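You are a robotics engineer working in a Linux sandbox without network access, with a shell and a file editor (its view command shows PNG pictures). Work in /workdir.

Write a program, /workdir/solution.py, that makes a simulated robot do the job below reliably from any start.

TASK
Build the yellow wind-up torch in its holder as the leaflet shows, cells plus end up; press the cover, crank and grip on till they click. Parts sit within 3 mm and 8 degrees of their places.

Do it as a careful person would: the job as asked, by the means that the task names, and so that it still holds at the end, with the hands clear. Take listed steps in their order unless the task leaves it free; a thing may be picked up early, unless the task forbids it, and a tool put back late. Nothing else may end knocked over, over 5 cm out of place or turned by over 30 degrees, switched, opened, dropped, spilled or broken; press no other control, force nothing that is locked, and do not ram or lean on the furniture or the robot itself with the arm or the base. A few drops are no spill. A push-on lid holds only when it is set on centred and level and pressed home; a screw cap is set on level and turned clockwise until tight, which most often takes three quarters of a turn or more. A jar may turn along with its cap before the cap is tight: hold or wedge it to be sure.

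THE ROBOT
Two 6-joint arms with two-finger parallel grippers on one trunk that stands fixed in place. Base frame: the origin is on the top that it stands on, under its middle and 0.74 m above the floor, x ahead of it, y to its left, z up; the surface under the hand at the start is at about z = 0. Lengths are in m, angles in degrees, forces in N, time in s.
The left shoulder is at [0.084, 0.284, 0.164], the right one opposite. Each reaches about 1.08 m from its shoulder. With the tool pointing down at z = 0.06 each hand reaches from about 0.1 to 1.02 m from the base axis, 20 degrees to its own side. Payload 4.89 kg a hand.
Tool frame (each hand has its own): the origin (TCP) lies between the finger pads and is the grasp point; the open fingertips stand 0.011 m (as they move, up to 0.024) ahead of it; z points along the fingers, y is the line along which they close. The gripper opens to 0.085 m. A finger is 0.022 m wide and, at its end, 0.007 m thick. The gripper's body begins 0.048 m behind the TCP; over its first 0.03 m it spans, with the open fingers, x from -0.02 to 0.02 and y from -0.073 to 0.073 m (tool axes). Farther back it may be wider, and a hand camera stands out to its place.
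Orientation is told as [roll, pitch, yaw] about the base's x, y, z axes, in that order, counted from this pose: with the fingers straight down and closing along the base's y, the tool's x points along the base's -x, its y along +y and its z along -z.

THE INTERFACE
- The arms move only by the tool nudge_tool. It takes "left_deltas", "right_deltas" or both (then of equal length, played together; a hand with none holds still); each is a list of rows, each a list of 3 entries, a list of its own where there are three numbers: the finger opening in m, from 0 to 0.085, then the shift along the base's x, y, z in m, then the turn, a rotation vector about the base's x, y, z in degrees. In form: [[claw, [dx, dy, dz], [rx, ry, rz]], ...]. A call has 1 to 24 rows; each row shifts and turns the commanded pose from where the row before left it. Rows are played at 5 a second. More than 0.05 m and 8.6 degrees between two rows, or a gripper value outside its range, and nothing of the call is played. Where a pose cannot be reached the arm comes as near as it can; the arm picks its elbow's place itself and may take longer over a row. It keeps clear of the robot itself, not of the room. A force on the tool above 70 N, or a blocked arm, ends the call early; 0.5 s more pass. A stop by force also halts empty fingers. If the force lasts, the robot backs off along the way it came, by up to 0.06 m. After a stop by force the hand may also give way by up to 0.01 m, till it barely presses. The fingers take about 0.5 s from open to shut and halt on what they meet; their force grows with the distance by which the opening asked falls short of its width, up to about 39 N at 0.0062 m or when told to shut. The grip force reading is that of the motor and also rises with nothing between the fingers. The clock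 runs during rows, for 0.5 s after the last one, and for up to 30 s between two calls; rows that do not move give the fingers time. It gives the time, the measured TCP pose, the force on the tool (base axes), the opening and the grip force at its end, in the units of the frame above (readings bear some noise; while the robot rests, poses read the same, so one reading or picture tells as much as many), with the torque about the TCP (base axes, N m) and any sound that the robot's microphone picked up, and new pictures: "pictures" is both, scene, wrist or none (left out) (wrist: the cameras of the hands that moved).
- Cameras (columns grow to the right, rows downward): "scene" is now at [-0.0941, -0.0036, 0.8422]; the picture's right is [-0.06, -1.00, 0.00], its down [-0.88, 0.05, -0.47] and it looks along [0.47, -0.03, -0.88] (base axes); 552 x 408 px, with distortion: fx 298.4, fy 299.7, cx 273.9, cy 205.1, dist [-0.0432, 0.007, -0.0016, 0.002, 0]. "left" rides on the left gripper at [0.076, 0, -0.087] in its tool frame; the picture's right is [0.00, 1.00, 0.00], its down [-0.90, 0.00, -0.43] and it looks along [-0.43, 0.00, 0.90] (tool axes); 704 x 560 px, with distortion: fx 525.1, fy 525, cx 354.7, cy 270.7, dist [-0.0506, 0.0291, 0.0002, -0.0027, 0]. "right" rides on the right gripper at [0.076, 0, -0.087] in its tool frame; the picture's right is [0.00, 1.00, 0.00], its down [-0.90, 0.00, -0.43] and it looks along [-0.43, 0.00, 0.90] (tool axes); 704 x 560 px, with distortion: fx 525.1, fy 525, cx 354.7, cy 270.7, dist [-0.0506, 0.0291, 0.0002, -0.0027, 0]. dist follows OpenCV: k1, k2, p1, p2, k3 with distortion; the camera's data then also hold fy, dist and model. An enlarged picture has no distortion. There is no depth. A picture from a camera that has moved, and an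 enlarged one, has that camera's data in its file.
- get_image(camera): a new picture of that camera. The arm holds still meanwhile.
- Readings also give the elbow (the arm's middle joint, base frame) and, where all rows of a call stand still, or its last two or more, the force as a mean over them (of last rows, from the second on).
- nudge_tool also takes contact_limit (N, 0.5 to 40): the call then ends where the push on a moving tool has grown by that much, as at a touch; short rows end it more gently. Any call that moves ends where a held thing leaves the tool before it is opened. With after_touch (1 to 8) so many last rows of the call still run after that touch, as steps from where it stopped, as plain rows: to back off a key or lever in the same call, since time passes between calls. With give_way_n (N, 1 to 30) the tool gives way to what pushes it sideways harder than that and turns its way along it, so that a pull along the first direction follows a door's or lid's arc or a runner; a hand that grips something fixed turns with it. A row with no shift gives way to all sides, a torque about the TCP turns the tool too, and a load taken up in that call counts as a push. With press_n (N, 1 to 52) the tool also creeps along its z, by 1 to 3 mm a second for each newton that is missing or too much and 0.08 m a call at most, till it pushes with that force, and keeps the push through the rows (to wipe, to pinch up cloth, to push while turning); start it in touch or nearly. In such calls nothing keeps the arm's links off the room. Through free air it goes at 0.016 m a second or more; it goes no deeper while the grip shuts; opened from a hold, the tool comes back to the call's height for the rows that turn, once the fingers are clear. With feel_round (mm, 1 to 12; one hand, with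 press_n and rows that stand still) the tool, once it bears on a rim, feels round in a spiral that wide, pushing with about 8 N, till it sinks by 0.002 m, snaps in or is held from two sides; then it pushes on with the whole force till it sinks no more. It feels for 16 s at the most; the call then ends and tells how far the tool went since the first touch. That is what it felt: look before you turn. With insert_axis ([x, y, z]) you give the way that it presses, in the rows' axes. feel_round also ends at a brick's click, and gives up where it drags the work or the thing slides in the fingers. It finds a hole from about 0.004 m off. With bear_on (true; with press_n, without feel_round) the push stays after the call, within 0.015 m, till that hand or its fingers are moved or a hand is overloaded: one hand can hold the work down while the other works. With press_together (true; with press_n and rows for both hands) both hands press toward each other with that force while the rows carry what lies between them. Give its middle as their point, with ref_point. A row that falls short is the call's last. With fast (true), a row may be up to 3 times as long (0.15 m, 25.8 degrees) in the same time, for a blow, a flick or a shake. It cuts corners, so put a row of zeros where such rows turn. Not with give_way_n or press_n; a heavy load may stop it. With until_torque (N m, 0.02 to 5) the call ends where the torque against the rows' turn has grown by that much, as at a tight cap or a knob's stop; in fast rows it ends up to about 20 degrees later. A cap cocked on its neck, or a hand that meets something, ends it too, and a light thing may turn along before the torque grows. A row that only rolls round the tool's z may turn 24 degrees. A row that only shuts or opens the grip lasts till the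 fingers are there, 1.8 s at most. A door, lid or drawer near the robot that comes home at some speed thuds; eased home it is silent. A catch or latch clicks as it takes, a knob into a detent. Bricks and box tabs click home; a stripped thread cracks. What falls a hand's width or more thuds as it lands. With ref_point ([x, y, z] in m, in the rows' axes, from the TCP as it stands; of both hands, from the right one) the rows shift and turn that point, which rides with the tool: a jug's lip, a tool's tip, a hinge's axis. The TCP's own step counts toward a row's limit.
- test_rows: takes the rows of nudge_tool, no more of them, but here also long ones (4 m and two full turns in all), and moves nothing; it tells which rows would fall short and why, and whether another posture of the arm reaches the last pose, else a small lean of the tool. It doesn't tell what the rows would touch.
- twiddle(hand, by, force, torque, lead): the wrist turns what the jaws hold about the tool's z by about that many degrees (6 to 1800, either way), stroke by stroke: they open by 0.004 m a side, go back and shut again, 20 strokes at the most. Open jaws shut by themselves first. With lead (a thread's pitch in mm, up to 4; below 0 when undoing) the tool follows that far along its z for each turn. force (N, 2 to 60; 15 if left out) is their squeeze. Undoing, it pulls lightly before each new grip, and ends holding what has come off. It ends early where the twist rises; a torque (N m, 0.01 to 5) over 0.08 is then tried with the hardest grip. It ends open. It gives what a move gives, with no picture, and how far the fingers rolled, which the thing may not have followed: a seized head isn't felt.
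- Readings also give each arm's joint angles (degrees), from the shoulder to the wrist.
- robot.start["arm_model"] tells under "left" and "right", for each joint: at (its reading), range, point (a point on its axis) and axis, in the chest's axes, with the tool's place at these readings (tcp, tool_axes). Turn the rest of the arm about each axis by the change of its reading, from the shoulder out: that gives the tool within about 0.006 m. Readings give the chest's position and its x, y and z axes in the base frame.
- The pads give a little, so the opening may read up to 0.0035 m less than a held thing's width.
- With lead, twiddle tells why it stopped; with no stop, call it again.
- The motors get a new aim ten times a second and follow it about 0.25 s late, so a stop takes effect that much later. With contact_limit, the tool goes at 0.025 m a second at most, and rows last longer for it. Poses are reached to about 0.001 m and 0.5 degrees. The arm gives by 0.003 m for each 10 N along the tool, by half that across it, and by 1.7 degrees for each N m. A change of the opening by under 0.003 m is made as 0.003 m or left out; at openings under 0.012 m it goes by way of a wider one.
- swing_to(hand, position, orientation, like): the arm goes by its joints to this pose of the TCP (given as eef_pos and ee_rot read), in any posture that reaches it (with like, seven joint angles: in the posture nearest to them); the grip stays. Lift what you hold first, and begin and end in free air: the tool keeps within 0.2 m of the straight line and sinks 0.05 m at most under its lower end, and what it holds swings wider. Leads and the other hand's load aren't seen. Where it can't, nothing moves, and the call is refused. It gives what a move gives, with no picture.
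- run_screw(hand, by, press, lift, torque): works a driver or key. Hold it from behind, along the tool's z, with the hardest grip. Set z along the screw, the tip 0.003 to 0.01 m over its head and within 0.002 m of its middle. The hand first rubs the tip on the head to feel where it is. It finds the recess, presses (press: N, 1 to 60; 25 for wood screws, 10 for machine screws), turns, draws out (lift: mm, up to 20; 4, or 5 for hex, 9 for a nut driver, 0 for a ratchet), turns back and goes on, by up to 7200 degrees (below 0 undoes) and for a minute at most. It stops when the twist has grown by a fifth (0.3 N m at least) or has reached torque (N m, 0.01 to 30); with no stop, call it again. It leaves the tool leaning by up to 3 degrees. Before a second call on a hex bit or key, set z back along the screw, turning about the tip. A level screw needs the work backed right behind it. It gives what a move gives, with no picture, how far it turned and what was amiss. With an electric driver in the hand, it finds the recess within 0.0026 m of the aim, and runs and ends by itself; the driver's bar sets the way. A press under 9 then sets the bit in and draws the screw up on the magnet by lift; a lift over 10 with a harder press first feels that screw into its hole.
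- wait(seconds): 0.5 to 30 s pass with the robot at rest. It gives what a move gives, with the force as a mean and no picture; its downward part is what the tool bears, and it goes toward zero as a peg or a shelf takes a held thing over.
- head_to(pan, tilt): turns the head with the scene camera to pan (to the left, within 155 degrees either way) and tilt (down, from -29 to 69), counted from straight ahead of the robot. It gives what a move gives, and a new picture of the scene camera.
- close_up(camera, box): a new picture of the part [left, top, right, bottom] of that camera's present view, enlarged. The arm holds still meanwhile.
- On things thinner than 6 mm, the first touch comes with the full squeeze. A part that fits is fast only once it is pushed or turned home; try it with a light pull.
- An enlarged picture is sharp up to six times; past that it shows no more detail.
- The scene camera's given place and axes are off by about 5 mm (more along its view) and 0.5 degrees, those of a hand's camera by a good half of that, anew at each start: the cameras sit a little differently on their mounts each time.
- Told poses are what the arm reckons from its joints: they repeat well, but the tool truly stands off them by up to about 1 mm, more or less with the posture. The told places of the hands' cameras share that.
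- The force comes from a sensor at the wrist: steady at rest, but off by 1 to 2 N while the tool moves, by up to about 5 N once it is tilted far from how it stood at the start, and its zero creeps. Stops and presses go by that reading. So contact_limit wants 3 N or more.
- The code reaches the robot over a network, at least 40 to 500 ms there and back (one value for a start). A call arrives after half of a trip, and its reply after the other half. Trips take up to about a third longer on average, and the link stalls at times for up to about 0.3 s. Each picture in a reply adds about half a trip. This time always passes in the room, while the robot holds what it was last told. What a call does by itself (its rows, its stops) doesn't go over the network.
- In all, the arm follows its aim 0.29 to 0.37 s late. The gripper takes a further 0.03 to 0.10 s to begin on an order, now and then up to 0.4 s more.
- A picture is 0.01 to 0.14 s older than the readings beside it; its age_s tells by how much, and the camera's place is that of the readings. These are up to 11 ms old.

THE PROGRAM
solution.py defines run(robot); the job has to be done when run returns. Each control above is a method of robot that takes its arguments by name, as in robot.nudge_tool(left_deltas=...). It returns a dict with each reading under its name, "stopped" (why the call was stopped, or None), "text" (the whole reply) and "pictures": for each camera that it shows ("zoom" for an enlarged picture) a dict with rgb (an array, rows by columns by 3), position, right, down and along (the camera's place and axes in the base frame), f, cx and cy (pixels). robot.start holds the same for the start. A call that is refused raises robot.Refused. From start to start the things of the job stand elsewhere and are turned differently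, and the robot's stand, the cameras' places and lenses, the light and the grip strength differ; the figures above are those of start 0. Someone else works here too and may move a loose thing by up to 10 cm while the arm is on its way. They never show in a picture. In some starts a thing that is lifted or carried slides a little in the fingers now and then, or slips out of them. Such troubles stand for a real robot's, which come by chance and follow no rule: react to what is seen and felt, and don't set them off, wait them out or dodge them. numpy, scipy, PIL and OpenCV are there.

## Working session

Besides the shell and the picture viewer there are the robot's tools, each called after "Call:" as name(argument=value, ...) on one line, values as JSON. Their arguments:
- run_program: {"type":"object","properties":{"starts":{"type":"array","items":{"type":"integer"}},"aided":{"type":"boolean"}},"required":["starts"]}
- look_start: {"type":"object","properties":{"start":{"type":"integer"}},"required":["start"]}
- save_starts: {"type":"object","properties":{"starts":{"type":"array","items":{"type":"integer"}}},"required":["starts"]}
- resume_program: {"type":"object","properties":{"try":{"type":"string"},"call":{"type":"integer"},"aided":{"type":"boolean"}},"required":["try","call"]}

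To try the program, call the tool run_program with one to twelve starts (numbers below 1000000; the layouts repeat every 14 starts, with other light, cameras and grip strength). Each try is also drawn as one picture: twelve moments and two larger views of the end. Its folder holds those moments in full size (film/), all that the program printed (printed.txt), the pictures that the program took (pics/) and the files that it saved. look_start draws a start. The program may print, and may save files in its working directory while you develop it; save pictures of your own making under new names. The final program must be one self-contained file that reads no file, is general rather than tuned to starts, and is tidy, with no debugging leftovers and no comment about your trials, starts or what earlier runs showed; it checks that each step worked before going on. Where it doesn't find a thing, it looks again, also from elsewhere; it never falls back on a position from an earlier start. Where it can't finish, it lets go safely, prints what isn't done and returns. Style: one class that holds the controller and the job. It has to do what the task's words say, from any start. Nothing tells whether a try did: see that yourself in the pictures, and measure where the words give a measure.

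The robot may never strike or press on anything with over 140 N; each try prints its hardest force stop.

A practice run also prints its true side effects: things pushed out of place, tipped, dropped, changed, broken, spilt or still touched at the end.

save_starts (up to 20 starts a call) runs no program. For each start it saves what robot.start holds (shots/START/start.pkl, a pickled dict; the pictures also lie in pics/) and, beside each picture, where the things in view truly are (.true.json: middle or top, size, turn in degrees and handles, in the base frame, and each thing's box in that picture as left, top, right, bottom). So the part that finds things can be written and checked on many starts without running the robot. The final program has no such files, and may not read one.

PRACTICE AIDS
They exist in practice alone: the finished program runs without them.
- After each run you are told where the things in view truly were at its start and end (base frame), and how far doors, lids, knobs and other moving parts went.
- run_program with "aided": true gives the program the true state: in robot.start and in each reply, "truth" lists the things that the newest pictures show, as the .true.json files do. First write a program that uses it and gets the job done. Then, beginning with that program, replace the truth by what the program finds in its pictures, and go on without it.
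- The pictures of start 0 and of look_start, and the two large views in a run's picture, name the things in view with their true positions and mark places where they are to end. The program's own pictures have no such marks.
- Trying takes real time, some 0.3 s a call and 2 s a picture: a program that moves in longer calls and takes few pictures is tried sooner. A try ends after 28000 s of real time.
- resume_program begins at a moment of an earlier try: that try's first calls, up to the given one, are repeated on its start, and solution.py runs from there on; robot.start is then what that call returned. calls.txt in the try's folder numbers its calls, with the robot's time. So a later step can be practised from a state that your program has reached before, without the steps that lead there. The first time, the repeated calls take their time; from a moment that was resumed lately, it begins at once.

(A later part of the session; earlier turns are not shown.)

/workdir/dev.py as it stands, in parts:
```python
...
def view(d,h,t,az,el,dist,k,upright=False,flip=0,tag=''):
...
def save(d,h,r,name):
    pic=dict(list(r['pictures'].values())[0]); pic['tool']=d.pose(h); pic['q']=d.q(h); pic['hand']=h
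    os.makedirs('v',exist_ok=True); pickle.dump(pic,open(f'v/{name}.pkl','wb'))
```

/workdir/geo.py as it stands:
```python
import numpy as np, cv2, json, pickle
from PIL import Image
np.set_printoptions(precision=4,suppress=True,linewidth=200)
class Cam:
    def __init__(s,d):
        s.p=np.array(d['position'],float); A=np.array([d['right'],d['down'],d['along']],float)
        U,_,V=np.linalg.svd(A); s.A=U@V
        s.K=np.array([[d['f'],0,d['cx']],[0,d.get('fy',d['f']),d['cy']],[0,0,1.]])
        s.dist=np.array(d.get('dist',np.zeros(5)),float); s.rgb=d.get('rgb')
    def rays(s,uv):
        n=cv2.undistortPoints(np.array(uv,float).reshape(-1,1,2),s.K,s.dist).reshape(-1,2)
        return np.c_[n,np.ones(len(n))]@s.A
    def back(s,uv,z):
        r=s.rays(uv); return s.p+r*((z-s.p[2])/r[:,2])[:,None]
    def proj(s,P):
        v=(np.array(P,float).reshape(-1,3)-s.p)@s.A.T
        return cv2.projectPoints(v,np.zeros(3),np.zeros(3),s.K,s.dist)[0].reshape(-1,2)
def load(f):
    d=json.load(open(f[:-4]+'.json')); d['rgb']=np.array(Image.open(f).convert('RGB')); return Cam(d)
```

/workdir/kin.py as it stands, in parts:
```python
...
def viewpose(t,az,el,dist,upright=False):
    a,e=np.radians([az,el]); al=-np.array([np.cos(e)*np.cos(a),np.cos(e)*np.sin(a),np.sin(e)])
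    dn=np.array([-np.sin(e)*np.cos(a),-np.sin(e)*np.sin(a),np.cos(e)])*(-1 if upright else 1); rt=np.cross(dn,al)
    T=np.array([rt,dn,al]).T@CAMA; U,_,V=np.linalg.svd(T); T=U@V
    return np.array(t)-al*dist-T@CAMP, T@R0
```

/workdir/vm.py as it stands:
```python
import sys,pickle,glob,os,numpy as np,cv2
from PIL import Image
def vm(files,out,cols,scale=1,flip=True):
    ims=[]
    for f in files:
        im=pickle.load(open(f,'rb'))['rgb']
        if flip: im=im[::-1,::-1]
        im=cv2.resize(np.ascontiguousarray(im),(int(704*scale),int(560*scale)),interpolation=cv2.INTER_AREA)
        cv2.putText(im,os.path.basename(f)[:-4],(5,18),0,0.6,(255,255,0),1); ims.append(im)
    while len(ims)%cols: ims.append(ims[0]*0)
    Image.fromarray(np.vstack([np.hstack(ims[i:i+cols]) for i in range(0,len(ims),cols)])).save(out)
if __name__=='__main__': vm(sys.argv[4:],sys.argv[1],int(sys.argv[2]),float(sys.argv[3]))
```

View /workdir/tmp/a.png

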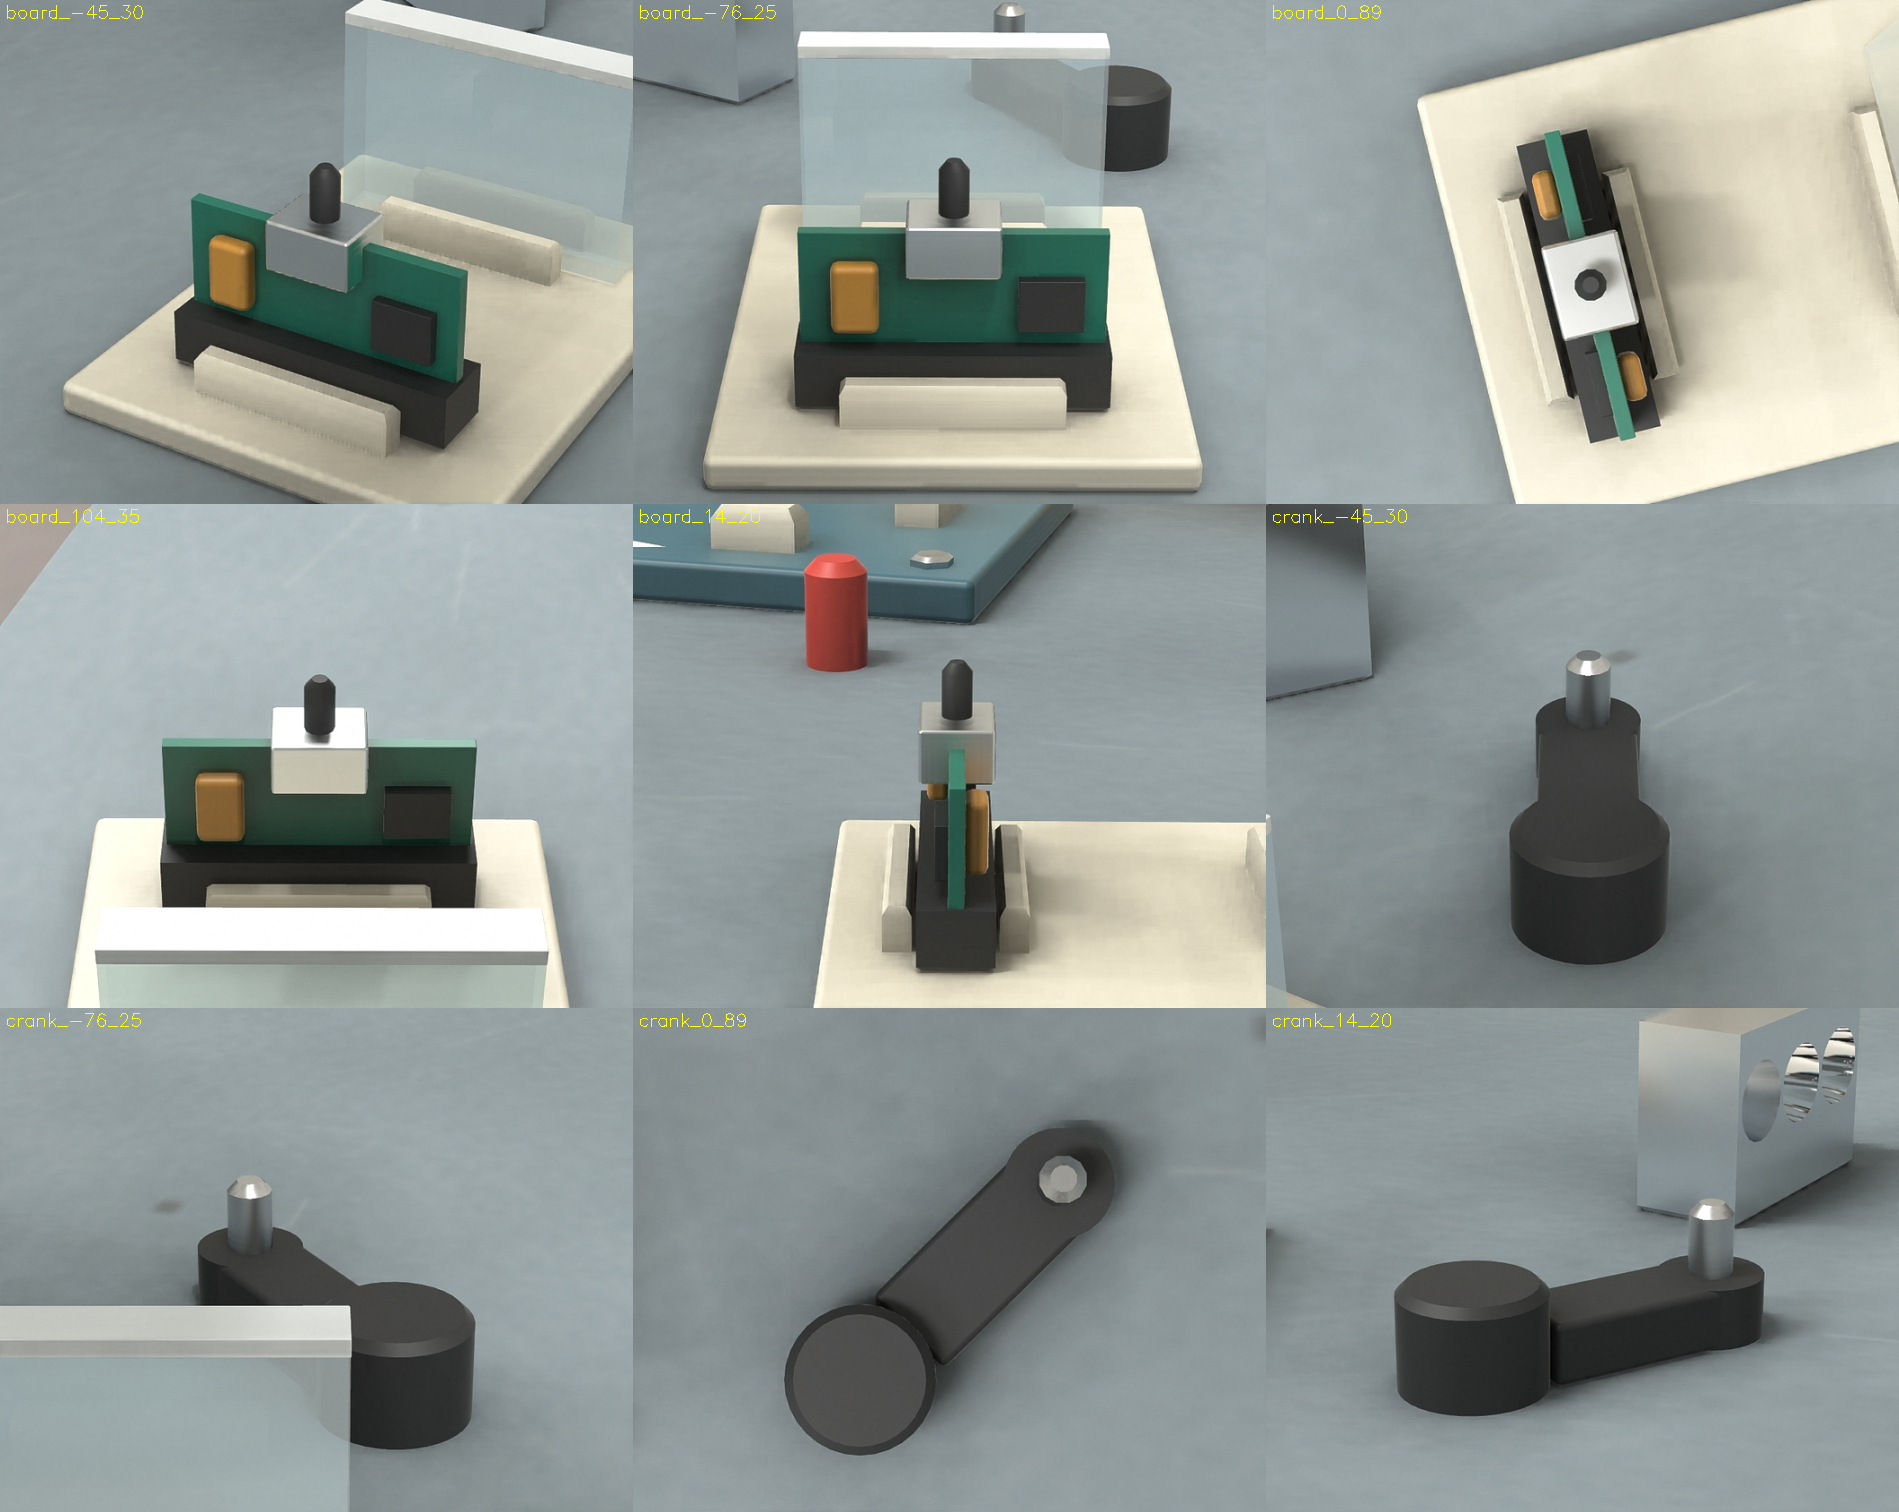

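View /workdir/tmp/b.png

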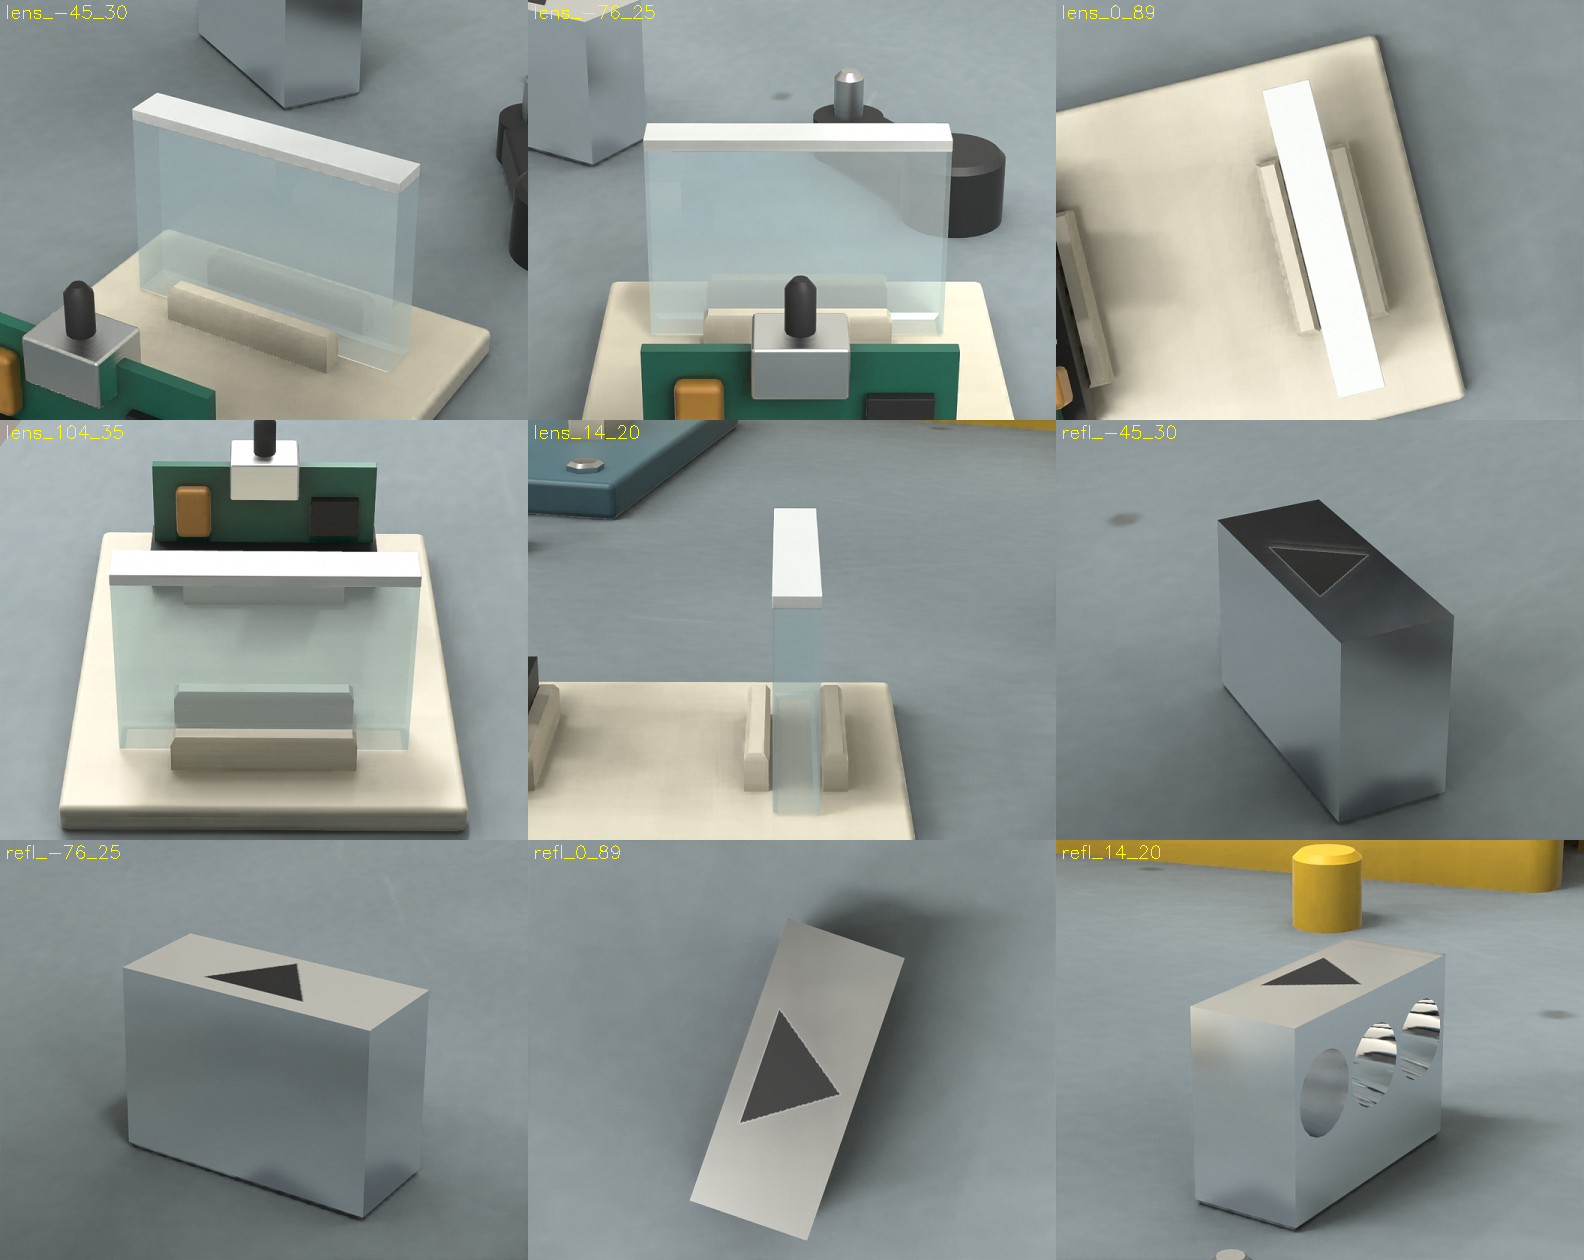

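```bash
cd /workdir
cat > ba.py <<'EOF'
from geo import *
import glob
from scipy.spatial.transform import Rotation as Rot
from scipy.optimize import least_squares
def L(f): return Cam(pickle.load(open(f,'rb')))
def corr(c,x):
    d=Cam.__new__(Cam); d.__dict__.update(c.__dict__)
    d.p=c.p+c.A.T@x[:3]; d.A=Rot.from_rotvec(x[3:6]).as_matrix()@c.A; return d
def tri(cs,uvs):
    M=np.zeros((3,3));b=np.zeros(3)
    for c,uv in zip(cs,uvs):
        r=c.rays([uv])[0]; r/=np.linalg.norm(r); Q=np.eye(3)-np.outer(r,r); M+=Q; b+=Q@c.p
    return np.linalg.solve(M,b)
def calib(files):
    cs=[L(f) for f in files]; s=cv2.SIFT_create(contrastThreshold=0.02)
    ft=[s.detectAndCompute(cv2.cvtColor(c.rgb,cv2.COLOR_RGB2GRAY),None) for c in cs]; prs=[]
    for i in range(len(cs)):
        for j in range(i):
            m=[a for a,b in cv2.BFMatcher().knnMatch(ft[i][1],ft[j][1],k=2) if a.distance<.75*b.distance]
            a=np.array([ft[i][0][k.queryIdx].pt for k in m])-.25; b=np.array([ft[j][0][k.trainIdx].pt for k in m])-.25
            if len(m)<5: continue
            ok=np.linalg.norm(cs[i].back(a,.008)-cs[j].back(b,.008),axis=1)<0.012
            prs.append((i,j,a[ok],b[ok]))
    def res(x):
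        d=[corr(c,x) for c in cs]; o=[]
        for i,j,a,b in prs:
            if len(a)==0: continue
            n=np.cross(d[i].rays(a),d[j].rays(b)); o.append((n@(d[i].p-d[j].p))/np.linalg.norm(n,axis=1)*1000)
        return np.concatenate(o+[x[:3]/.003*.1,x[3:]/.005*.1])
    r=least_squares(res,np.zeros(6),loss='cauchy',f_scale=0.2,x_scale=0.003)
    print(len(r.fun),np.median(abs(r.fun)),r.x[:3]*1000,np.degrees(r.x[3:]))
    return r.x
def ortho(c,org,ex,ey,xr,yr,res=0.1,grid=5):
    """rectified view on plane org+a*ex+b*ey (mm ranges), with mm grid ticks"""
    a=np.arange(xr[0],xr[1],res); b=np.arange(yr[1],yr[0],-res); A,B=np.meshgrid(a,b)
    P=np.array(org)+(A.reshape(-1,1)*np.array(ex)+B.reshape(-1,1)*np.array(ey))/1000
    uv=c.proj(P).astype(np.float32).reshape(A.shape+(2,)); im=cv2.remap(c.rgb,uv[...,0],uv[...,1],cv2.INTER_CUBIC)
    for x in range(int(np.ceil(xr[0]/grid)*grid),int(xr[1])+1,grid):
        u=int(round((x-xr[0])/res)); cv2.putText(im,str(x),(u-8,12),0,.4,(255,255,0),1)
        for y in range(int(np.ceil(yr[0]/grid)*grid),int(yr[1])+1,grid):
            v=int(round((yr[1]-y)/res)); cv2.drawMarker(im,(u,v),(255,0,255),cv2.MARKER_CROSS,5,1); cv2.putText(im,str(y),(2,v+4),0,.4,(255,255,0),1)
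    return im
if __name__=='__main__':
    V='runs/007_start4/v/'
    x=calib(sorted(glob.glob(V+'cal*'))); np.save(V+'x.npy',x)
    m=[corr(L(V+f'mast_{n}.pkl'),x) for n in('-35_25','-60_35','0_25','-20_10')]
    def px(u,v,k): return ((703-(u-598*(k%3))/.85),(559-(v-476*(k//3))/.85))
    print('pole base',tri(m[:3],[px(891,286,1),px(1492,280,2),px(296,762,3)]))
    print('plate front top l',tri(m[:3],[px(921,327,1),px(1542,322,2),px(268,803,3)]))
    print('plate front top r',tri(m[:3],[px(956,312,1),px(1583,293,2),px(326,803,3)]))
    print('plate front bot l',tri(m[:3],[px(921,341,1),px(1537,344,2),px(268,816,3)]))
    print('ring',tri(m[:2],[px(854,249,1),px(1424,243,2)]))
    for c,uv in((m[3],px(260,5,0)),(m[3],px(283,470,0)),(m[3],px(247,5,0)),(m[0],px(857,5,1))):
        r=c.rays([uv])[0]; print(c.p+r*(-c.p[1]/r[1]))
    print('foot',m[2].back([px(296,871,3),px(254,848,3),px(339,848,3)],0))
EOF
python3 ba.py
```

```text
925 0.14452143720291943 [ 1.8461  2.8089 -1.6967] [ 0.2555  0.2957 -0.129 ]
pole base [-0.0023  0.0004  0.1069]
plate front top l [ 0.0651 -0.0217  0.1043]
plate front top r [0.0694 0.0272 0.1038]
plate front bot l [ 0.0631 -0.0227  0.0859]
ring [-0.0736 -0.0028  0.1243]
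[-0.1278 -0.      0.7507]
[-0.0517  0.      0.1368]
[-0.1946  0.      0.7724]
[-0.0569  0.      0.3743]
foot [[ 0.0464 -0.0003  0.    ]
 [ 0.0098 -0.0479  0.    ]
 [ 0.0103  0.0487  0.    ]]
```

```bash
cd /workdir; mkdir -p src
cat > src/10_head.py <<'EOF'
"""Builds the wind-up torch in its holder, step by step as the leaflet shows.

Poses are 4 x 4 matrices in the base frame. A hand's frame has its origin at the TCP, z up along
the fingers and y along their closing line. One arm works while the other is parked out of the way.
"""
import itertools
from types import SimpleNamespace

import cv2
import numpy as np
from scipy import ndimage
from scipy.spatial.transform import Rotation

MM = 0.001
UP = np.array([0.0, 0.0, 1.0])
HANDS = ("left", "right")


def frame(position=(0, 0, 0), yaw=0.0, pitch=0.0, roll=0.0):
    pose = np.eye(4)
    pose[:3, :3] = Rotation.from_euler("xyz", [roll, pitch, yaw], degrees=True).as_matrix()
    pose[:3, 3] = position
    return pose


def moved(pose, shift):
    result = pose.copy()
    result[:3, 3] += shift
    return result


def apply(pose, points):
    return np.asarray(points) @ pose[:3, :3].T + pose[:3, 3]


def inverse(pose):
    return np.linalg.inv(pose)


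def yaw_of(pose):
    return np.degrees(np.arctan2(pose[1, 0], pose[0, 0]))


def tilt_of(pose):
    return np.degrees(np.arccos(np.clip(pose[2, 2], -1, 1)))


def wrapped(angle, period=360.0):
    return (angle + period / 2) % period - period / 2


def unit(vectors):
    return vectors / (np.linalg.norm(vectors, axis=-1, keepdims=True) + 1e-12)


def difference(pose, goal):
    """The shift and the rotation vector (degrees) that take pose to goal."""
    turn = Rotation.from_matrix(goal[:3, :3] @ pose[:3, :3].T).as_rotvec(degrees=True)
    return goal[:3, 3] - pose[:3, 3], turn


EOF
cat > src/20_arm.py <<'EOF'
# The arms. The right one is described; the left one is its mirror image. A "state" of an arm is
# (x, y, z of the TCP, pitch of the last link, fifth joint, sixth joint): it fixes the posture too.

MIRROR = {"left": np.array([1.0, -1.0, 1.0]), "right": np.ones(3)}
ARM_BASE = np.array([0.06, -0.42, 0.164])
UPPER_ARM, FOREARM, WRIST_OFFSET, WRIST_LINK, HAND_LENGTH = 0.425, 0.392, 0.134, 0.1, 0.242
JOINT_LIMITS = np.array([[-165, -90, 6, -64.5, -165, -172], [165, 108, 161, 270, 165, 172]])
PARKED = np.array([85.0, 0.0, 12.0, 12.0, 90.0, 0.0])
FULL_OPENING = 0.085


def tip_depth(opening):
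    """How far the fingertips stand beyond the TCP at an opening."""
    return np.sqrt(0.0572 ** 2 - (opening / 2 - 0.0052) ** 2) - 0.0330


def arm_links(hand, joints):
    """Capsules (from, to, radius) of the arm and the hand's poses, for rows of joint angles."""
    j = np.radians(np.atleast_2d(joints)).T[:, :, None]
    out = np.hstack([np.cos(j[0]), np.sin(j[0]), 0 * j[0]])
    side = np.cross(UP, out)

    def along(angle):
        return np.sin(angle) * out + np.cos(angle) * UP

    base = ARM_BASE + 0 * out
    elbow = base + UPPER_ARM * along(j[1])
    wrist = elbow + FOREARM * along(j[1] + j[2])
    pitch = j[1] + j[2] - j[3]
    link = along(pitch + np.pi / 2)
    knuckle = wrist + WRIST_OFFSET * side
    flange = knuckle + WRIST_LINK * link
    z = np.sin(j[4]) * along(pitch) - np.cos(j[4]) * side
    x = np.cos(j[5]) * link - np.sin(j[5]) * np.cross(z, link)
    mirror = MIRROR[hand]
    poses = np.tile(np.eye(4), (len(out), 1, 1))
    poses[:, :3, :3] = np.stack([x, np.cross(z, x), z], axis=2) * np.outer(mirror, mirror)
    poses[:, :3, 3] = (flange - HAND_LENGTH * z) * mirror
    capsules = [(base, base + 0.16 * side, 0.066), (base + 0.138 * side, elbow + 0.138 * side, 0.052),
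                (elbow + 0.005 * side, elbow + 0.16 * side, 0.062), (elbow, wrist, 0.046),
                (wrist - 0.015 * side, knuckle, 0.044), (knuckle - 0.02 * link, flange, 0.044),
                (flange + 0.02 * z, flange - 0.14 * z, 0.042)]
    return [(a * mirror, b * mirror, r) for a, b, r in capsules], poses


def state_from_joints(hand, joints):
    position = arm_links(hand, joints)[1][0, :3, 3]
    return np.array([*position, joints[1] + joints[2] - joints[3], joints[4], joints[5]])


def joints_from_states(hand, states):
    """Rows of joint angles; NaN where a state is out of reach."""
    states = np.atleast_2d(states)
    x, y, z = (states[:, :3] * MIRROR[hand] - ARM_BASE).T
    pitch, fifth = np.radians(states[:, 3:5]).T
    lateral = WRIST_OFFSET + HAND_LENGTH * np.cos(fifth)
    with np.errstate(invalid="ignore"):
        out = np.sqrt(x * x + y * y - lateral ** 2)
        first = np.arctan2(y, x) - np.arctan2(lateral, out)
        out = out + HAND_LENGTH * np.sin(fifth) * np.sin(pitch) - WRIST_LINK * np.cos(pitch)
        up = z + HAND_LENGTH * np.sin(fifth) * np.cos(pitch) + WRIST_LINK * np.sin(pitch)
        bend = np.arccos((out ** 2 + up ** 2 - UPPER_ARM ** 2 - FOREARM ** 2) / (2 * UPPER_ARM * FOREARM))
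    lean = np.arctan2(out, up) - np.arctan2(FOREARM * np.sin(bend), UPPER_ARM + FOREARM * np.cos(bend))
    joints = np.column_stack([np.degrees([first, lean, bend, lean + bend - pitch]).T, states[:, 4:]])
    joints[~((joints >= JOINT_LIMITS[0]) & (joints <= JOINT_LIMITS[1])).all(axis=1)] = np.nan
    return joints


def state_from_pose(hand, pose, flipped):
    """The state that reaches a pose with the wrist outward or, if flipped, folded inward."""
    mirror = MIRROR[hand]
    x, _, z = (pose[:3, :3] * np.outer(mirror, mirror)).T
    flange = pose[:3, 3] * mirror + HAND_LENGTH * z - ARM_BASE
    first = np.arctan2(flange[1], flange[0]) - np.arcsin(min(1, WRIST_OFFSET / np.hypot(*flange[:2])))
    out = np.array([np.cos(first), np.sin(first), 0])
    side = np.cross(UP, out)
    fifth = np.arccos(-z @ side) * (-1 if flipped else 1)
    upright = (z + np.cos(fifth) * side) / np.sin(fifth)
    link = np.cross(side, upright)
    pitch = wrapped(np.degrees(np.arctan2(upright @ out, upright[2])) - 90) + 90
    sixth = -np.arctan2(x @ np.cross(z, link), x @ link)
    return np.array([*pose[:3, 3], pitch, np.degrees(fifth), np.degrees(sixth)])


def hand_spheres(opening):
    """Rows of x, y, z, radius in the hand's frame that cover the fingers, knuckles and camera."""
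    tip, half = -tip_depth(opening), opening / 2
    spheres = [(-0.082, 0, 0.103, 0.03), (-0.05, 0, 0.125, 0.025), (0, 0, 0.075, 0.028)]
    for side in (-1, 1):
        spheres += [(x, side * (half + 0.0036), tip + z, 0.0042)
                    for x in (-0.0075, 0, 0.0075) for z in (0.0036, 0.011, 0.019)]
        spheres += [(x, side * (half + 0.008), tip + 0.031, 0.009) for x in (-0.004, 0.004)]
        spheres += [(0, side * (half + 0.013), tip + 0.048, 0.016),
                    (0, side * (0.032 + 0.42 * half), 0.07, 0.025)]
    return np.array(spheres)


def capsule_spheres(capsules, count=7):
    share = np.linspace(0, 1, count)[None, :, None]
    centres = np.concatenate([a[:, None] + share * (b - a)[:, None] for a, b, _ in capsules], axis=1)
    return centres, np.repeat([r for _, _, r in capsules], count)


def slab(pose, size, rounding=0.0, margin=0.0):
    """An obstacle: a box about a pose whose four upright edges are rounded."""
    return np.array([*inverse(pose)[:3].ravel(), *(np.array(size) / 2), rounding, margin])


def rod(start, end, radius, margin=0.0):
    start, end = np.array(start, float), np.array(end, float)
    pose = frame((start + end) / 2)
    pose[:3, :3] = Rotation.align_vectors([end - start], [UP])[0].as_matrix()
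    return slab(pose, (2 * radius, 2 * radius, np.linalg.norm(end - start)), radius, margin)


def slab_distances(slabs, points):
    """Signed distances, less the margins, of points (..., 3) from each slab: (..., slabs)."""
    slabs = np.asarray(slabs)
    into = slabs[:, :12].reshape(-1, 4)
    local = np.abs(points @ into[:, :3].T + into[:, 3]).reshape(*points.shape[:-1], len(slabs), 3)
    x, y, z = np.moveaxis(local - slabs[:, 12:15], -1, 0)
    x, y = x + slabs[:, 15], y + slabs[:, 15]
    flat = np.hypot(np.maximum(x, 0), np.maximum(y, 0)) + np.minimum(np.maximum(x, y), 0) - slabs[:, 15]
    return np.hypot(np.maximum(flat, 0), np.maximum(z, 0)) + np.minimum(np.maximum(flat, z), 0) - slabs[:, 16]


def fixed_obstacles():
    """The mast and the arms' feet, and the bounds of the bay, which is taken as walled all round."""
    obstacles = [rod((0, 0, 0), (0, 0, 0.058), 0.05, 0.006), rod((0, 0, 0), (0, 0, 0.09), 0.04, 0.006),
                 slab(frame((-0.018, 0, 0.096)), (0.174, 0.054, 0.024), 0.008, 0.008),
                 slab(frame((-0.075, 0, 0.11)), (0.066, 0.066, 0.04), 0.03, 0.008),
                 rod((0, 0, 0.1), (-0.14, 0, 0.84), 0.018, 0.01),
                 slab(frame((-0.13, 0, 0.87)), (0.16, 0.13, 0.12), 0, 0.01),
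                 slab(frame((0.735, 0, 0)), (0.2, 4, 4), 0, 0.015), slab(frame((-0.45, 0, 0)), (0.2, 4, 4), 0, 0.02)]
    for side in (-1, 1):
        obstacles += [slab(frame((0, side * 0.655, 0)), (4, 0.2, 4), 0, 0.012),
                      slab(frame((0.55, side * 0.42, 0)), (0.22, 0.3, 0.28), 0, 0.01),
                      slab(frame((-0.25, side * 0.42, 0)), (0.22, 0.3, 0.2), 0, 0.0)]
    return obstacles


EOF
cat > src/60_motion.py <<'EOF'
class TorchBuilder:
    """Finds the parts, plans the arms' motions and carries out the leaflet's steps."""

    def __init__(self, robot):
        self.robot = robot
        self.reading = robot.start
        self.opening = {hand: FULL_OPENING for hand in HANDS}
        self.hand = None
        self.furniture = []
        self.random = np.random.default_rng(0)
        self.init_job()

    # Readings

    def pose(self, hand=None):
        hand = hand or self.hand
        roll, pitch, yaw = self.reading[hand + "_ee_rot"]
        return frame(self.reading[hand + "_eef_pos"], yaw, pitch, roll)

    def joints(self, hand):
        return np.delete(self.reading[hand + "_joint angles"], 2)

    def state(self):
        return state_from_joints(self.hand, self.joints(self.hand))

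    def flipped(self):
        return self.joints(self.hand)[4] < 0

    def force(self):
        return np.array(self.reading[self.hand + "_contact_force"])

    def width(self):
        return self.reading[self.hand + "_gripper_width"]

    # Planning

    def obstacles(self, hand, other_joints=PARKED):
        other = HANDS[hand == "left"]
        foot = ARM_BASE * MIRROR[other]
        result = fixed_obstacles() + self.furniture
        result += [rod(foot * (1, 1, 0), foot * (1, 1, 1.45), 0.062, 0.006)]
        for start, end, radius in arm_links(other, other_joints)[0]:
            extra = 0.7 * radius * unit(end[0] - start[0])
            result.append(rod(start[0] - extra, end[0] + extra, radius, 0.008))
        spheres = hand_spheres(FULL_OPENING)
        tool = arm_links(other, other_joints)[1][0]
        result.append(slab(tool @ frame((-0.035, 0, 0.06)), (0.16, 0.15, 0.17), 0.03, 0.01))
        return result

    def clearance(self, hand, states, obstacles, low, spheres):
        """For each state the least gap between arm and obstacles; the low ones count for the hand only."""
        joints = joints_from_states(hand, states)
        gaps = np.full(len(joints), -1.0)
        valid = ~np.isnan(joints[:, 0])
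        if valid.any():
            capsules, poses = arm_links(hand, joints[valid])
            arm, arm_radii = capsule_spheres(capsules)
            tool = np.einsum("nij,mj->nmi", poses[:, :3, :3], spheres[:, :3]) + poses[:, None, :3, 3]
            centres, radii = np.hstack([arm, tool]), np.hstack([arm_radii, spheres[:, 3]])
            foot = ARM_BASE * MIRROR[hand]
            low = [*low, rod(foot * (1, 1, 0), foot * (1, 1, 1.45), 0.062, 0.006)]
            low += [rod(ARM_BASE * m * (1, 1, 0), ARM_BASE * m * (1, 1, 0.25), 0.076, 0.004) for m in MIRROR.values()]
            outer = (slab_distances(obstacles, centres).min(axis=2) - radii).min(axis=1)
            lower = (slab_distances(low, centres[:, 35:]).min(axis=2) - radii[35:]).min(axis=1)
            own = np.linalg.norm(centres[:, 35:, None] - arm[:, None, :14], axis=3)
            own = (own - radii[35:, None] - arm_radii[:14]).min(axis=(1, 2)) - 0.008
            gaps[valid] = np.minimum(np.minimum(outer, lower), own)
        return gaps

    @staticmethod
    def steps_between(start, end):
        change = np.abs(end - start)
        count = max(np.linalg.norm(change[:3]) / 0.012, change[3:5].max() / 2.5, change[5] / 7, 1)
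        return np.linspace(start, end, int(np.ceil(count)) + 1)[1:]

    def route(self, goal, is_free, samples):
        """Corner states of a free path from the present state, found by two trees growing together."""
        weights = np.array([1, 1, 1, 0.005, 0.005, 0.0012])
        start = self.state()

        def reach(source, target):
            steps = self.steps_between(source, target)
            done = 0
            for first in range(0, len(steps), 12):
                free = is_free(steps[first:first + 12])
                done += int(np.argmin(np.append(free, False)))
                if not free.all():
                    break
            return done == len(steps), steps[done - 1] if done else None

        if reach(start, goal)[0]:
            return [goal]
        trees = [[[start]], [[goal]]]
        for turn, target in enumerate(samples):
            joined = []
            for tree in trees[::1 if turn % 2 else -1]:
                branch = min(tree, key=lambda path: np.linalg.norm((path[-1] - target) * weights))
                arrived, last = reach(branch[-1], target)
                if last is None:
                    break
                tree.append(branch + [last])
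                target = last
                joined.append(arrived)
            if len(joined) == 2 and joined[1]:
                path = trees[0][-1] + trees[1][-1][-2::-1]
                corners, index = [], 0
                while index < len(path) - 1:
                    index = next(k for k in range(len(path) - 1, index, -1)
                                 if k == index + 1 or reach(path[index], path[k])[0])
                    corners.append(path[index])
                return corners
        return None

    # Moving

    def nudge(self, rows, **options):
        """Plays rows of (shift, turn) with the present opening; ends at the first stop."""
        rows = [[float(self.opening[self.hand]), [float(v) for v in shift], [float(v) for v in turn]]
                for shift, turn in rows]
        for first in range(0, len(rows), 24):
            self.reading = self.robot.nudge_tool(**{self.hand + "_deltas": rows[first:first + 24]}, **options)
            if self.reading["stopped"]:
                break
        return self.reading["stopped"]

    @staticmethod
    def rows_along(poses, step=0.04):
        rows = []
        for pose, following in zip(poses, poses[1:]):
            shift, turn = difference(pose, following)
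            count = int(np.ceil(max(np.linalg.norm(shift) / step, np.linalg.norm(turn) / 8, 1e-6)))
            rows += [(shift / count, turn / count)] * count
        return rows

    def move(self, goal, step=0.04, **options):
        return self.nudge(self.rows_along([self.pose(), goal], step), **options)

    def rest(self, seconds=0.5):
        self.reading = self.robot.wait(seconds=seconds)

    def swing(self, hand, joints):
        pose = arm_links(hand, joints)[1][0]
        self.reading = self.robot.swing_to(
            hand=hand, position=pose[:3, 3].tolist(), like=np.insert(joints, 2, 0).tolist(),
            orientation=Rotation.from_matrix(pose[:3, :3]).as_euler("xyz", degrees=True).tolist())
        if self.reading["stopped"]:
            raise RuntimeError(f"the {hand} arm was stopped: {self.reading['stopped']}")

    def swing_through(self, hand, waypoints):
        for joints in waypoints:
            start = self.joints(hand)
            change = np.abs(joints - start)
            count = int(np.ceil(max(change[4] / 61, change[:4].max() / 75, 1e-6)))
            for step in np.linspace(start, joints, count + 1)[1:]:
                self.swing(hand, step)

EOF
cat > tmp/way.py <<'EOF'
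import sys; sys.path.insert(0,'/workdir')
import numpy as np
src=''.join(open(f'/workdir/src/{f}').read() for f in('10_head.py','20_arm.py','60_motion.py'))+'    def init_job(self): pass\n'
exec(src)
np.set_printoptions(precision=3,suppress=True,linewidth=200)
b=TorchBuilder(SimpleNamespace(start={}))
# conservative leaflet zones
b.furniture=[slab(frame((0.5,0,0)),(0.3,0.7,0.56),0,0.0),slab(frame((-0.25,0,0)),(0.3,0.6,0.56),0,0.0)]
h='right'; ob=b.obstacles(h); sp=hand_spheres(0.085)
def chk(W):
    for a,c in zip(W,W[1:]):
        Q=np.linspace(a,c,25); S=np.array([state_from_joints(h,q) for q in Q])
        J=joints_from_states(h,S)
        print(np.round(c,1),'T',S[-1,:3],'gap',b.clearance(h,S,ob,[],sp).min().round(3),'zmin',S[:,2].min().round(2),'ik',np.nanmax(abs(J-Q)).round(2),np.isnan(J[:,0]).sum())
hubA=joints_from_states(h,state_from_pose(h,frame((0.2,-0.02,0.11),180),0))[0]
hubB=joints_from_states(h,state_from_pose(h,frame((0.2,-0.12,0.11),90),1))[0]
print(hubA,hubB)
hubA[5]=0;hubB[5]=0
chk([PARKED,np.array([50,0,50,50,90,0.]),hubA]); print()
chk([PARKED,np.array([50,0,50,50,90,0.]),np.array([30,5,70,-45,90,0.]),np.array([30,5,70,-60,0,0.]),np.array([35,5,90,-62,-90,0.]),hubB]); print()
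chk([PARKED,np.array([40,0,60,30,90,0.]),np.array([35,0,85,-62,-90,0.]),hubB]); print()
chk([PARKED,np.array([40,0,60,0,0,0.]),np.array([40,0,100,-62,-90,0.]),hubB]); print()
EOF
python3 tmp/way.py
```

```text
[  52.277   -1.387  128.564  127.177   90.    -127.723] [ 41.107  11.435 114.232 -54.333 -90.    131.107]
[50.  0. 50. 50. 90.  0.] T [ 0.215 -0.027  0.599] gap -0.026 zmin 0.6 ik 0.0 0
[ 52.3  -1.4 128.6 127.2  90.    0. ] T [ 0.2  -0.02  0.11] gap -0.026 zmin 0.11 ik 0.0 0

[50.  0. 50. 50. 90.  0.] T [ 0.215 -0.027  0.599] gap -0.026 zmin 0.6 ik 0.0 0
[ 30.   5.  70. -45.  90.   0.] T [ 0.128 -0.226  0.723] gap -0.025 zmin 0.54 ik 0.0 0
[ 30.   5.  70. -60.   0.   0.] T [0.171 0.078 0.618] gap 0.014 zmin 0.62 ik 0.0 0
[ 35.   5.  90. -62. -90.   0.] T [ 0.335 -0.064  0.291] gap -0.002 zmin 0.29 ik 0.0 0
[ 41.1  11.4 114.2 -54.3 -90.    0. ] T [ 0.2  -0.12  0.11] gap -0.014 zmin 0.11 ik 0.0 0

[40.  0. 60. 30. 90.  0.] T [ 0.208 -0.121  0.525] gap -0.026 zmin 0.53 ik 0.0 0
[ 35.   0.  85. -62. -90.   0.] T [ 0.342 -0.059  0.366] gap -0.009 zmin 0.37 ik 0.0 0
[ 41.1  11.4 114.2 -54.3 -90.    0. ] T [ 0.2  -0.12  0.11] gap -0.011 zmin 0.11 ik 0.0 0

[40.  0. 60.  0.  0.  0.] T [0.117 0.118 0.698] gap -0.026 zmin 0.7 ik 0.0 0
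[ 40.   0. 100. -62. -90.   0.] T [ 0.254 -0.082  0.26 ] gap -0.009 zmin 0.26 ik 0.0 0
[ 41.1  11.4 114.2 -54.3 -90.    0. ] T [ 0.2  -0.12  0.11] gap -0.011 zmin 0.11 ik 0.0 0
```

```bash
cd /workdir; python3 - <<'EOF'
import re
p='src/20_arm.py'; s=open(p).read()
s=s.replace("(base, base + 0.16 * side, 0.066)","(base, base + 0.145 * side, 0.066)")
s=s.replace(""",
                      slab(frame((-0.25, side * 0.42, 0)), (0.22, 0.3, 0.2), 0, 0.0)]""","]")
open(p,'w').write(s)
p='src/60_motion.py'; s=open(p).read()
s=s.replace("        spheres = hand_spheres(FULL_OPENING)\n        tool = arm_links(other","        tool = arm_links(other")
open(p,'w').write(s)
p='tmp/way.py'; s=open(p).read()
s=s.replace("(0.3,0.6,0.56)","(0.2,0.56,0.56)")
s=s.replace("        print(np.round(c,1)","""        C,P=arm_links(h,Q); A,R=capsule_spheres(C); D=slab_distances(ob,A)-R[:,None]; print('   arm worst',np.unravel_index(D.argmin(),D.shape),D.min().round(3),end=' ')
        T=np.einsum("nij,mj->nmi", P[:, :3, :3], sp[:, :3]) + P[:, None, :3, 3]; D=slab_distances(ob,T)-sp[:,3,None]; print('hand worst',np.array(np.unravel_index(D.argmin(),D.shape)),D.min().round(3))
        print(np.round(c,1)""").replace("np.unravel_index(D.argmin(),D.shape),D","np.array(np.unravel_index(D.argmin(),D.shape)),D")
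open(p,'w').write(s)
EOF
python3 tmp/way.py
```

```text
[  52.277   -1.387  128.564  127.177   90.    -127.723] [ 41.107  11.435 114.232 -54.333 -90.    131.107]
   arm worst [ 9 41  5] 0.033 hand worst [ 9 28  5] 0.025
[50.  0. 50. 50. 90.  0.] T [ 0.215 -0.027  0.599] gap 0.025 zmin 0.6 ik 0.0 0
   arm worst [24  6 13] 0.042 hand worst [17 14 12] 0.043
[ 52.3  -1.4 128.6 127.2  90.    0. ] T [ 0.2  -0.02  0.11] gap 0.042 zmin 0.11 ik 0.0 0

   arm worst [ 9 41  5] 0.033 hand worst [ 9 28  5] 0.025
[50.  0. 50. 50. 90.  0.] T [ 0.215 -0.027  0.599] gap 0.025 zmin 0.6 ik 0.0 0
   arm worst [ 0  6 13] 0.043 hand worst [24 16  5] 0.196
[ 30.   5.  70. -45.  90.   0.] T [ 0.128 -0.226  0.723] gap 0.043 zmin 0.54 ik 0.0 0
   arm worst [0 0 8] 0.057 hand worst [12  9  5] 0.141
[ 30.   5.  70. -60.   0.   0.] T [0.171 0.078 0.618] gap 0.057 zmin 0.62 ik 0.0 0
   arm worst [0 0 8] 0.057 hand worst [24 22 12] -0.002
[ 35.   5.  90. -62. -90.   0.] T [ 0.335 -0.064  0.291] gap -0.002 zmin 0.29 ik 0.0 0
   arm worst [24 27 12] 0.026 hand worst [ 2 16 12] -0.014
[ 41.1  11.4 114.2 -54.3 -90.    0. ] T [ 0.2  -0.12  0.11] gap -0.014 zmin 0.11 ik 0.0 0

   arm worst [ 7 41  5] 0.033 hand worst [ 7 28  5] 0.051
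[40.  0. 60. 30. 90.  0.] T [ 0.208 -0.121  0.525] gap 0.033 zmin 0.53 ik 0.0 0
   arm worst [ 0  6 13] 0.054 hand worst [24 22 12] 0.072
[ 35.   0.  85. -62. -90.   0.] T [ 0.342 -0.059  0.366] gap 0.054 zmin 0.37 ik 0.0 0
   arm worst [24 27 12] 0.026 hand worst [ 7 16 12] -0.004
[ 41.1  11.4 114.2 -54.3 -90.    0. ] T [ 0.2  -0.12  0.11] gap -0.004 zmin 0.11 ik 0.0 0

   arm worst [11 48  5] -0.006 hand worst [14 19  4] -0.019
[40.  0. 60.  0.  0.  0.] T [0.117 0.118 0.698] gap -0.019 zmin 0.7 ik 0.0 0
   arm worst [ 0  6 13] 0.054 hand worst [21 16 12] 0.038
[ 40.   0. 100. -62. -90.   0.] T [ 0.254 -0.082  0.26 ] gap 0.038 zmin 0.26 ik 0.0 0
   arm worst [24 27 12] 0.026 hand worst [12  0 12] 0.039
[ 41.1  11.4 114.2 -54.3 -90.    0. ] T [ 0.2  -0.12  0.11] gap 0.026 zmin 0.11 ik 0.0 0
```

```bash
cd /workdir; python3 - <<'EOF'
p='src/20_arm.py'; s=open(p).read()
s=s.replace("FULL_OPENING = 0.085\n","""FULL_OPENING = 0.085

# Joint waypoints from the parked pose down to the middle of the table: wrist outward, wrist flipped.
WAY_OUT = {False: np.array([[42, 0, 58, 35, 90, 0], [52, 0, 128, 128, 90, 0]], float),
           True: np.array([[42, 0, 58, 35, 90, 0], [35, 0, 85, -62, -90, 0], [40, 0, 102, -62, -90, 0],
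                           [41, 11, 114, -55, -90, 0]], float)}
""")
open(p,'w').write(s)
EOF
cat >> src/60_motion.py <<'EOF'
    def park_both(self):
        for hand in HANDS:
            self.swing_through(hand, [np.array([20, 0, 40, 40, 90, 0.0]), PARKED])

    def park(self):
        if self.hand:
            self.leave_table()
            self.swing_through(self.hand, [PARKED])
            self.hand = None

    def leave_table(self):
        way = WAY_OUT[self.flipped()]
        if not self.travel_to_state(state_from_joints(self.hand, way[-1])):
            raise RuntimeError(f"the {self.hand} arm found no way back from the table")
        self.swing_through(self.hand, way[-2::-1])

    def use_arm(self, hand, flipped):
        """Brings an arm over the table in the given posture, after parking the other one."""
        if hand == self.hand and flipped == self.flipped():
            return
        if hand == self.hand:
            self.leave_table()
        else:
            self.park()
            self.hand = hand
            self.swing_through(hand, WAY_OUT[flipped][:1])
        self.swing_through(hand, WAY_OUT[flipped][1:])

    def travel(self, goal):
        return self.travel_to_state(state_from_pose(self.hand, goal, self.flipped()))

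    def travel_to_state(self, goal):
        """Takes the working hand to a state along a free path; tells whether it got there."""
        hand, start = self.hand, self.state()
        obstacles, low = self.obstacles(hand), self.low_obstacles()
        spheres = np.vstack([hand_spheres(self.opening[hand]), self.load_spheres()])
        gaps = self.clearance(hand, [start, goal], obstacles, low, spheres)
        if gaps[1] < -0.004:
            return False
        least = min(0, *(gaps - 0.001))
        level = (180, -90) if self.flipped() else (0, 90)
        samples = self.random.uniform([-0.04, -0.34, 0.085, 0, 0, -170], [0.34, 0.34, 0.14, 0, 0, 170], (250, 6))
        leans = np.array([level, level, start[3:5], goal[3:5]])
        samples[:, 3:5] = leans[self.random.integers(4, size=len(samples))]
        corners = self.route(goal, lambda states: self.clearance(hand, states, obstacles, low, spheres) >= least,
                             samples)
        if corners is None:
            return False
        states = [start]
        for corner in corners:
            steps = self.steps_between(states[-1], corner)
            stride = 1 if abs(corner[5] - states[-1][5]) > 4 * len(steps) else 2
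            states += [*steps[::-stride][::-1], corner]
        poses = arm_links(hand, joints_from_states(hand, states[1:]))[1]
        if self.nudge(self.rows_along([self.pose(), *poses])):
            return False
        shift, turn = difference(self.pose(), poses[-1])
        return np.linalg.norm(shift) < 0.004 and np.linalg.norm(turn) < 2

EOF
cat > build.sh <<'EOF'
cat src/*.py > main.py
EOF
cat > dv.py <<'EOF'
import sys; sys.path.insert(0,'/workdir')
import os,pickle,time,glob,json
exec(open('/workdir/main.py').read())
np.set_printoptions(precision=4,suppress=True,linewidth=200)
from kin import viewpose
def leaf_from_truth(t):
    return [slab(frame(t['centre'],t['yaw']+90)@frame((0.028,0,-0.016),0,33),(0.06,0.42,0.36),0,0.012)]
class X(TorchBuilder):
    def init_job(s): pass
    def low_obstacles(s): return [slab(frame((0.15,0,0)),(0.6,0.9,0.07),0,0.0)]
    def load_spheres(s): return np.zeros((0,4))
    def save(s,r,name):
        pic=dict(list(r['pictures'].values())[0]); pic['tool']=s.pose(); pic['hand']=s.hand
        os.makedirs('v',exist_ok=True); pickle.dump(pic,open(f'v/{name}.pkl','wb'))
    def view(s,t,az,el,dist,k,tag,upright=False):
        p,R=viewpose(t,az,el,dist,upright); T=frame(p); T[:3,:3]=R
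        t0=time.time()
        if not s.travel(T): print('cannot',tag,az,el,s.reading['stopped'],round(time.time()-t0,1)); return
        s.rest(); h=s.hand
        r=s.robot.close_up(camera=h,box=[int(354-352/k),int(271-270/k),int(354+352/k),int(271+270/k)]) if k>1 else s.robot.get_image(camera=h)
        s.save(r,f'{tag}_{az}_{el}')
EOF
sh build.sh
cat > solution.py <<'EOF'
import sys; sys.path.insert(0,'/workdir')
from dv import *
def run(robot):
    b=X(robot); b.park_both()
    b.furniture=[slab(frame((0.53,0.019,0),0),(0.2,0.44,0.54),0,0.005)]
    b.use_arm('left',False)
    for az,el,ds in((0,65,.25),(-60,65,.25),(60,65,.25),(100,65,.22),(-100,65,.22),(90,45,.25),(150,75,.24),(30,75,.2)):
        b.view([0.16,0,0.0],az,el,ds,1,'cal')
    C=frame((0.308,0.109,0),-55)
    for i,x in enumerate((-.045,0,.045)):
        p=apply(C,[x,0,0.008])
        for az,el in((-145,88),(-145,55),(125,50),(-55,50),(-145,25)): b.view(p,az,el,.19,3.6,f'case{i}')
    C=frame((0.291,-0.179,0),-89)
    for i,x in enumerate((-.04,.04)):
        p=apply(C,[x,0,0.02])
        for az,el in((180,88),(180,45),(90,45),(-90,45),(150,25)): b.view(p,az,el,.2,2.5,f'cover{i}')
    b.use_arm('left',True)
    for az,el,ds in((0,65,.2),(90,65,.2),(-90,65,.2)):
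        b.view([0.16,0,0.0],az,el,ds,1,'calB')
    for n,p in dict(red=[-.015,.16,.013],white=[.151,.258,.006],blue=[.143,.155,.006],dynamo=[.047,.086,.01]).items():
        for az,el in((0,88),(90,88),(0,45),(90,45),(-90,45),(180,45),(0,30),(180,30)): b.view(p,az,el,.19,4.5,n)
    b.park()
EOF
```

```text
(no output)
```

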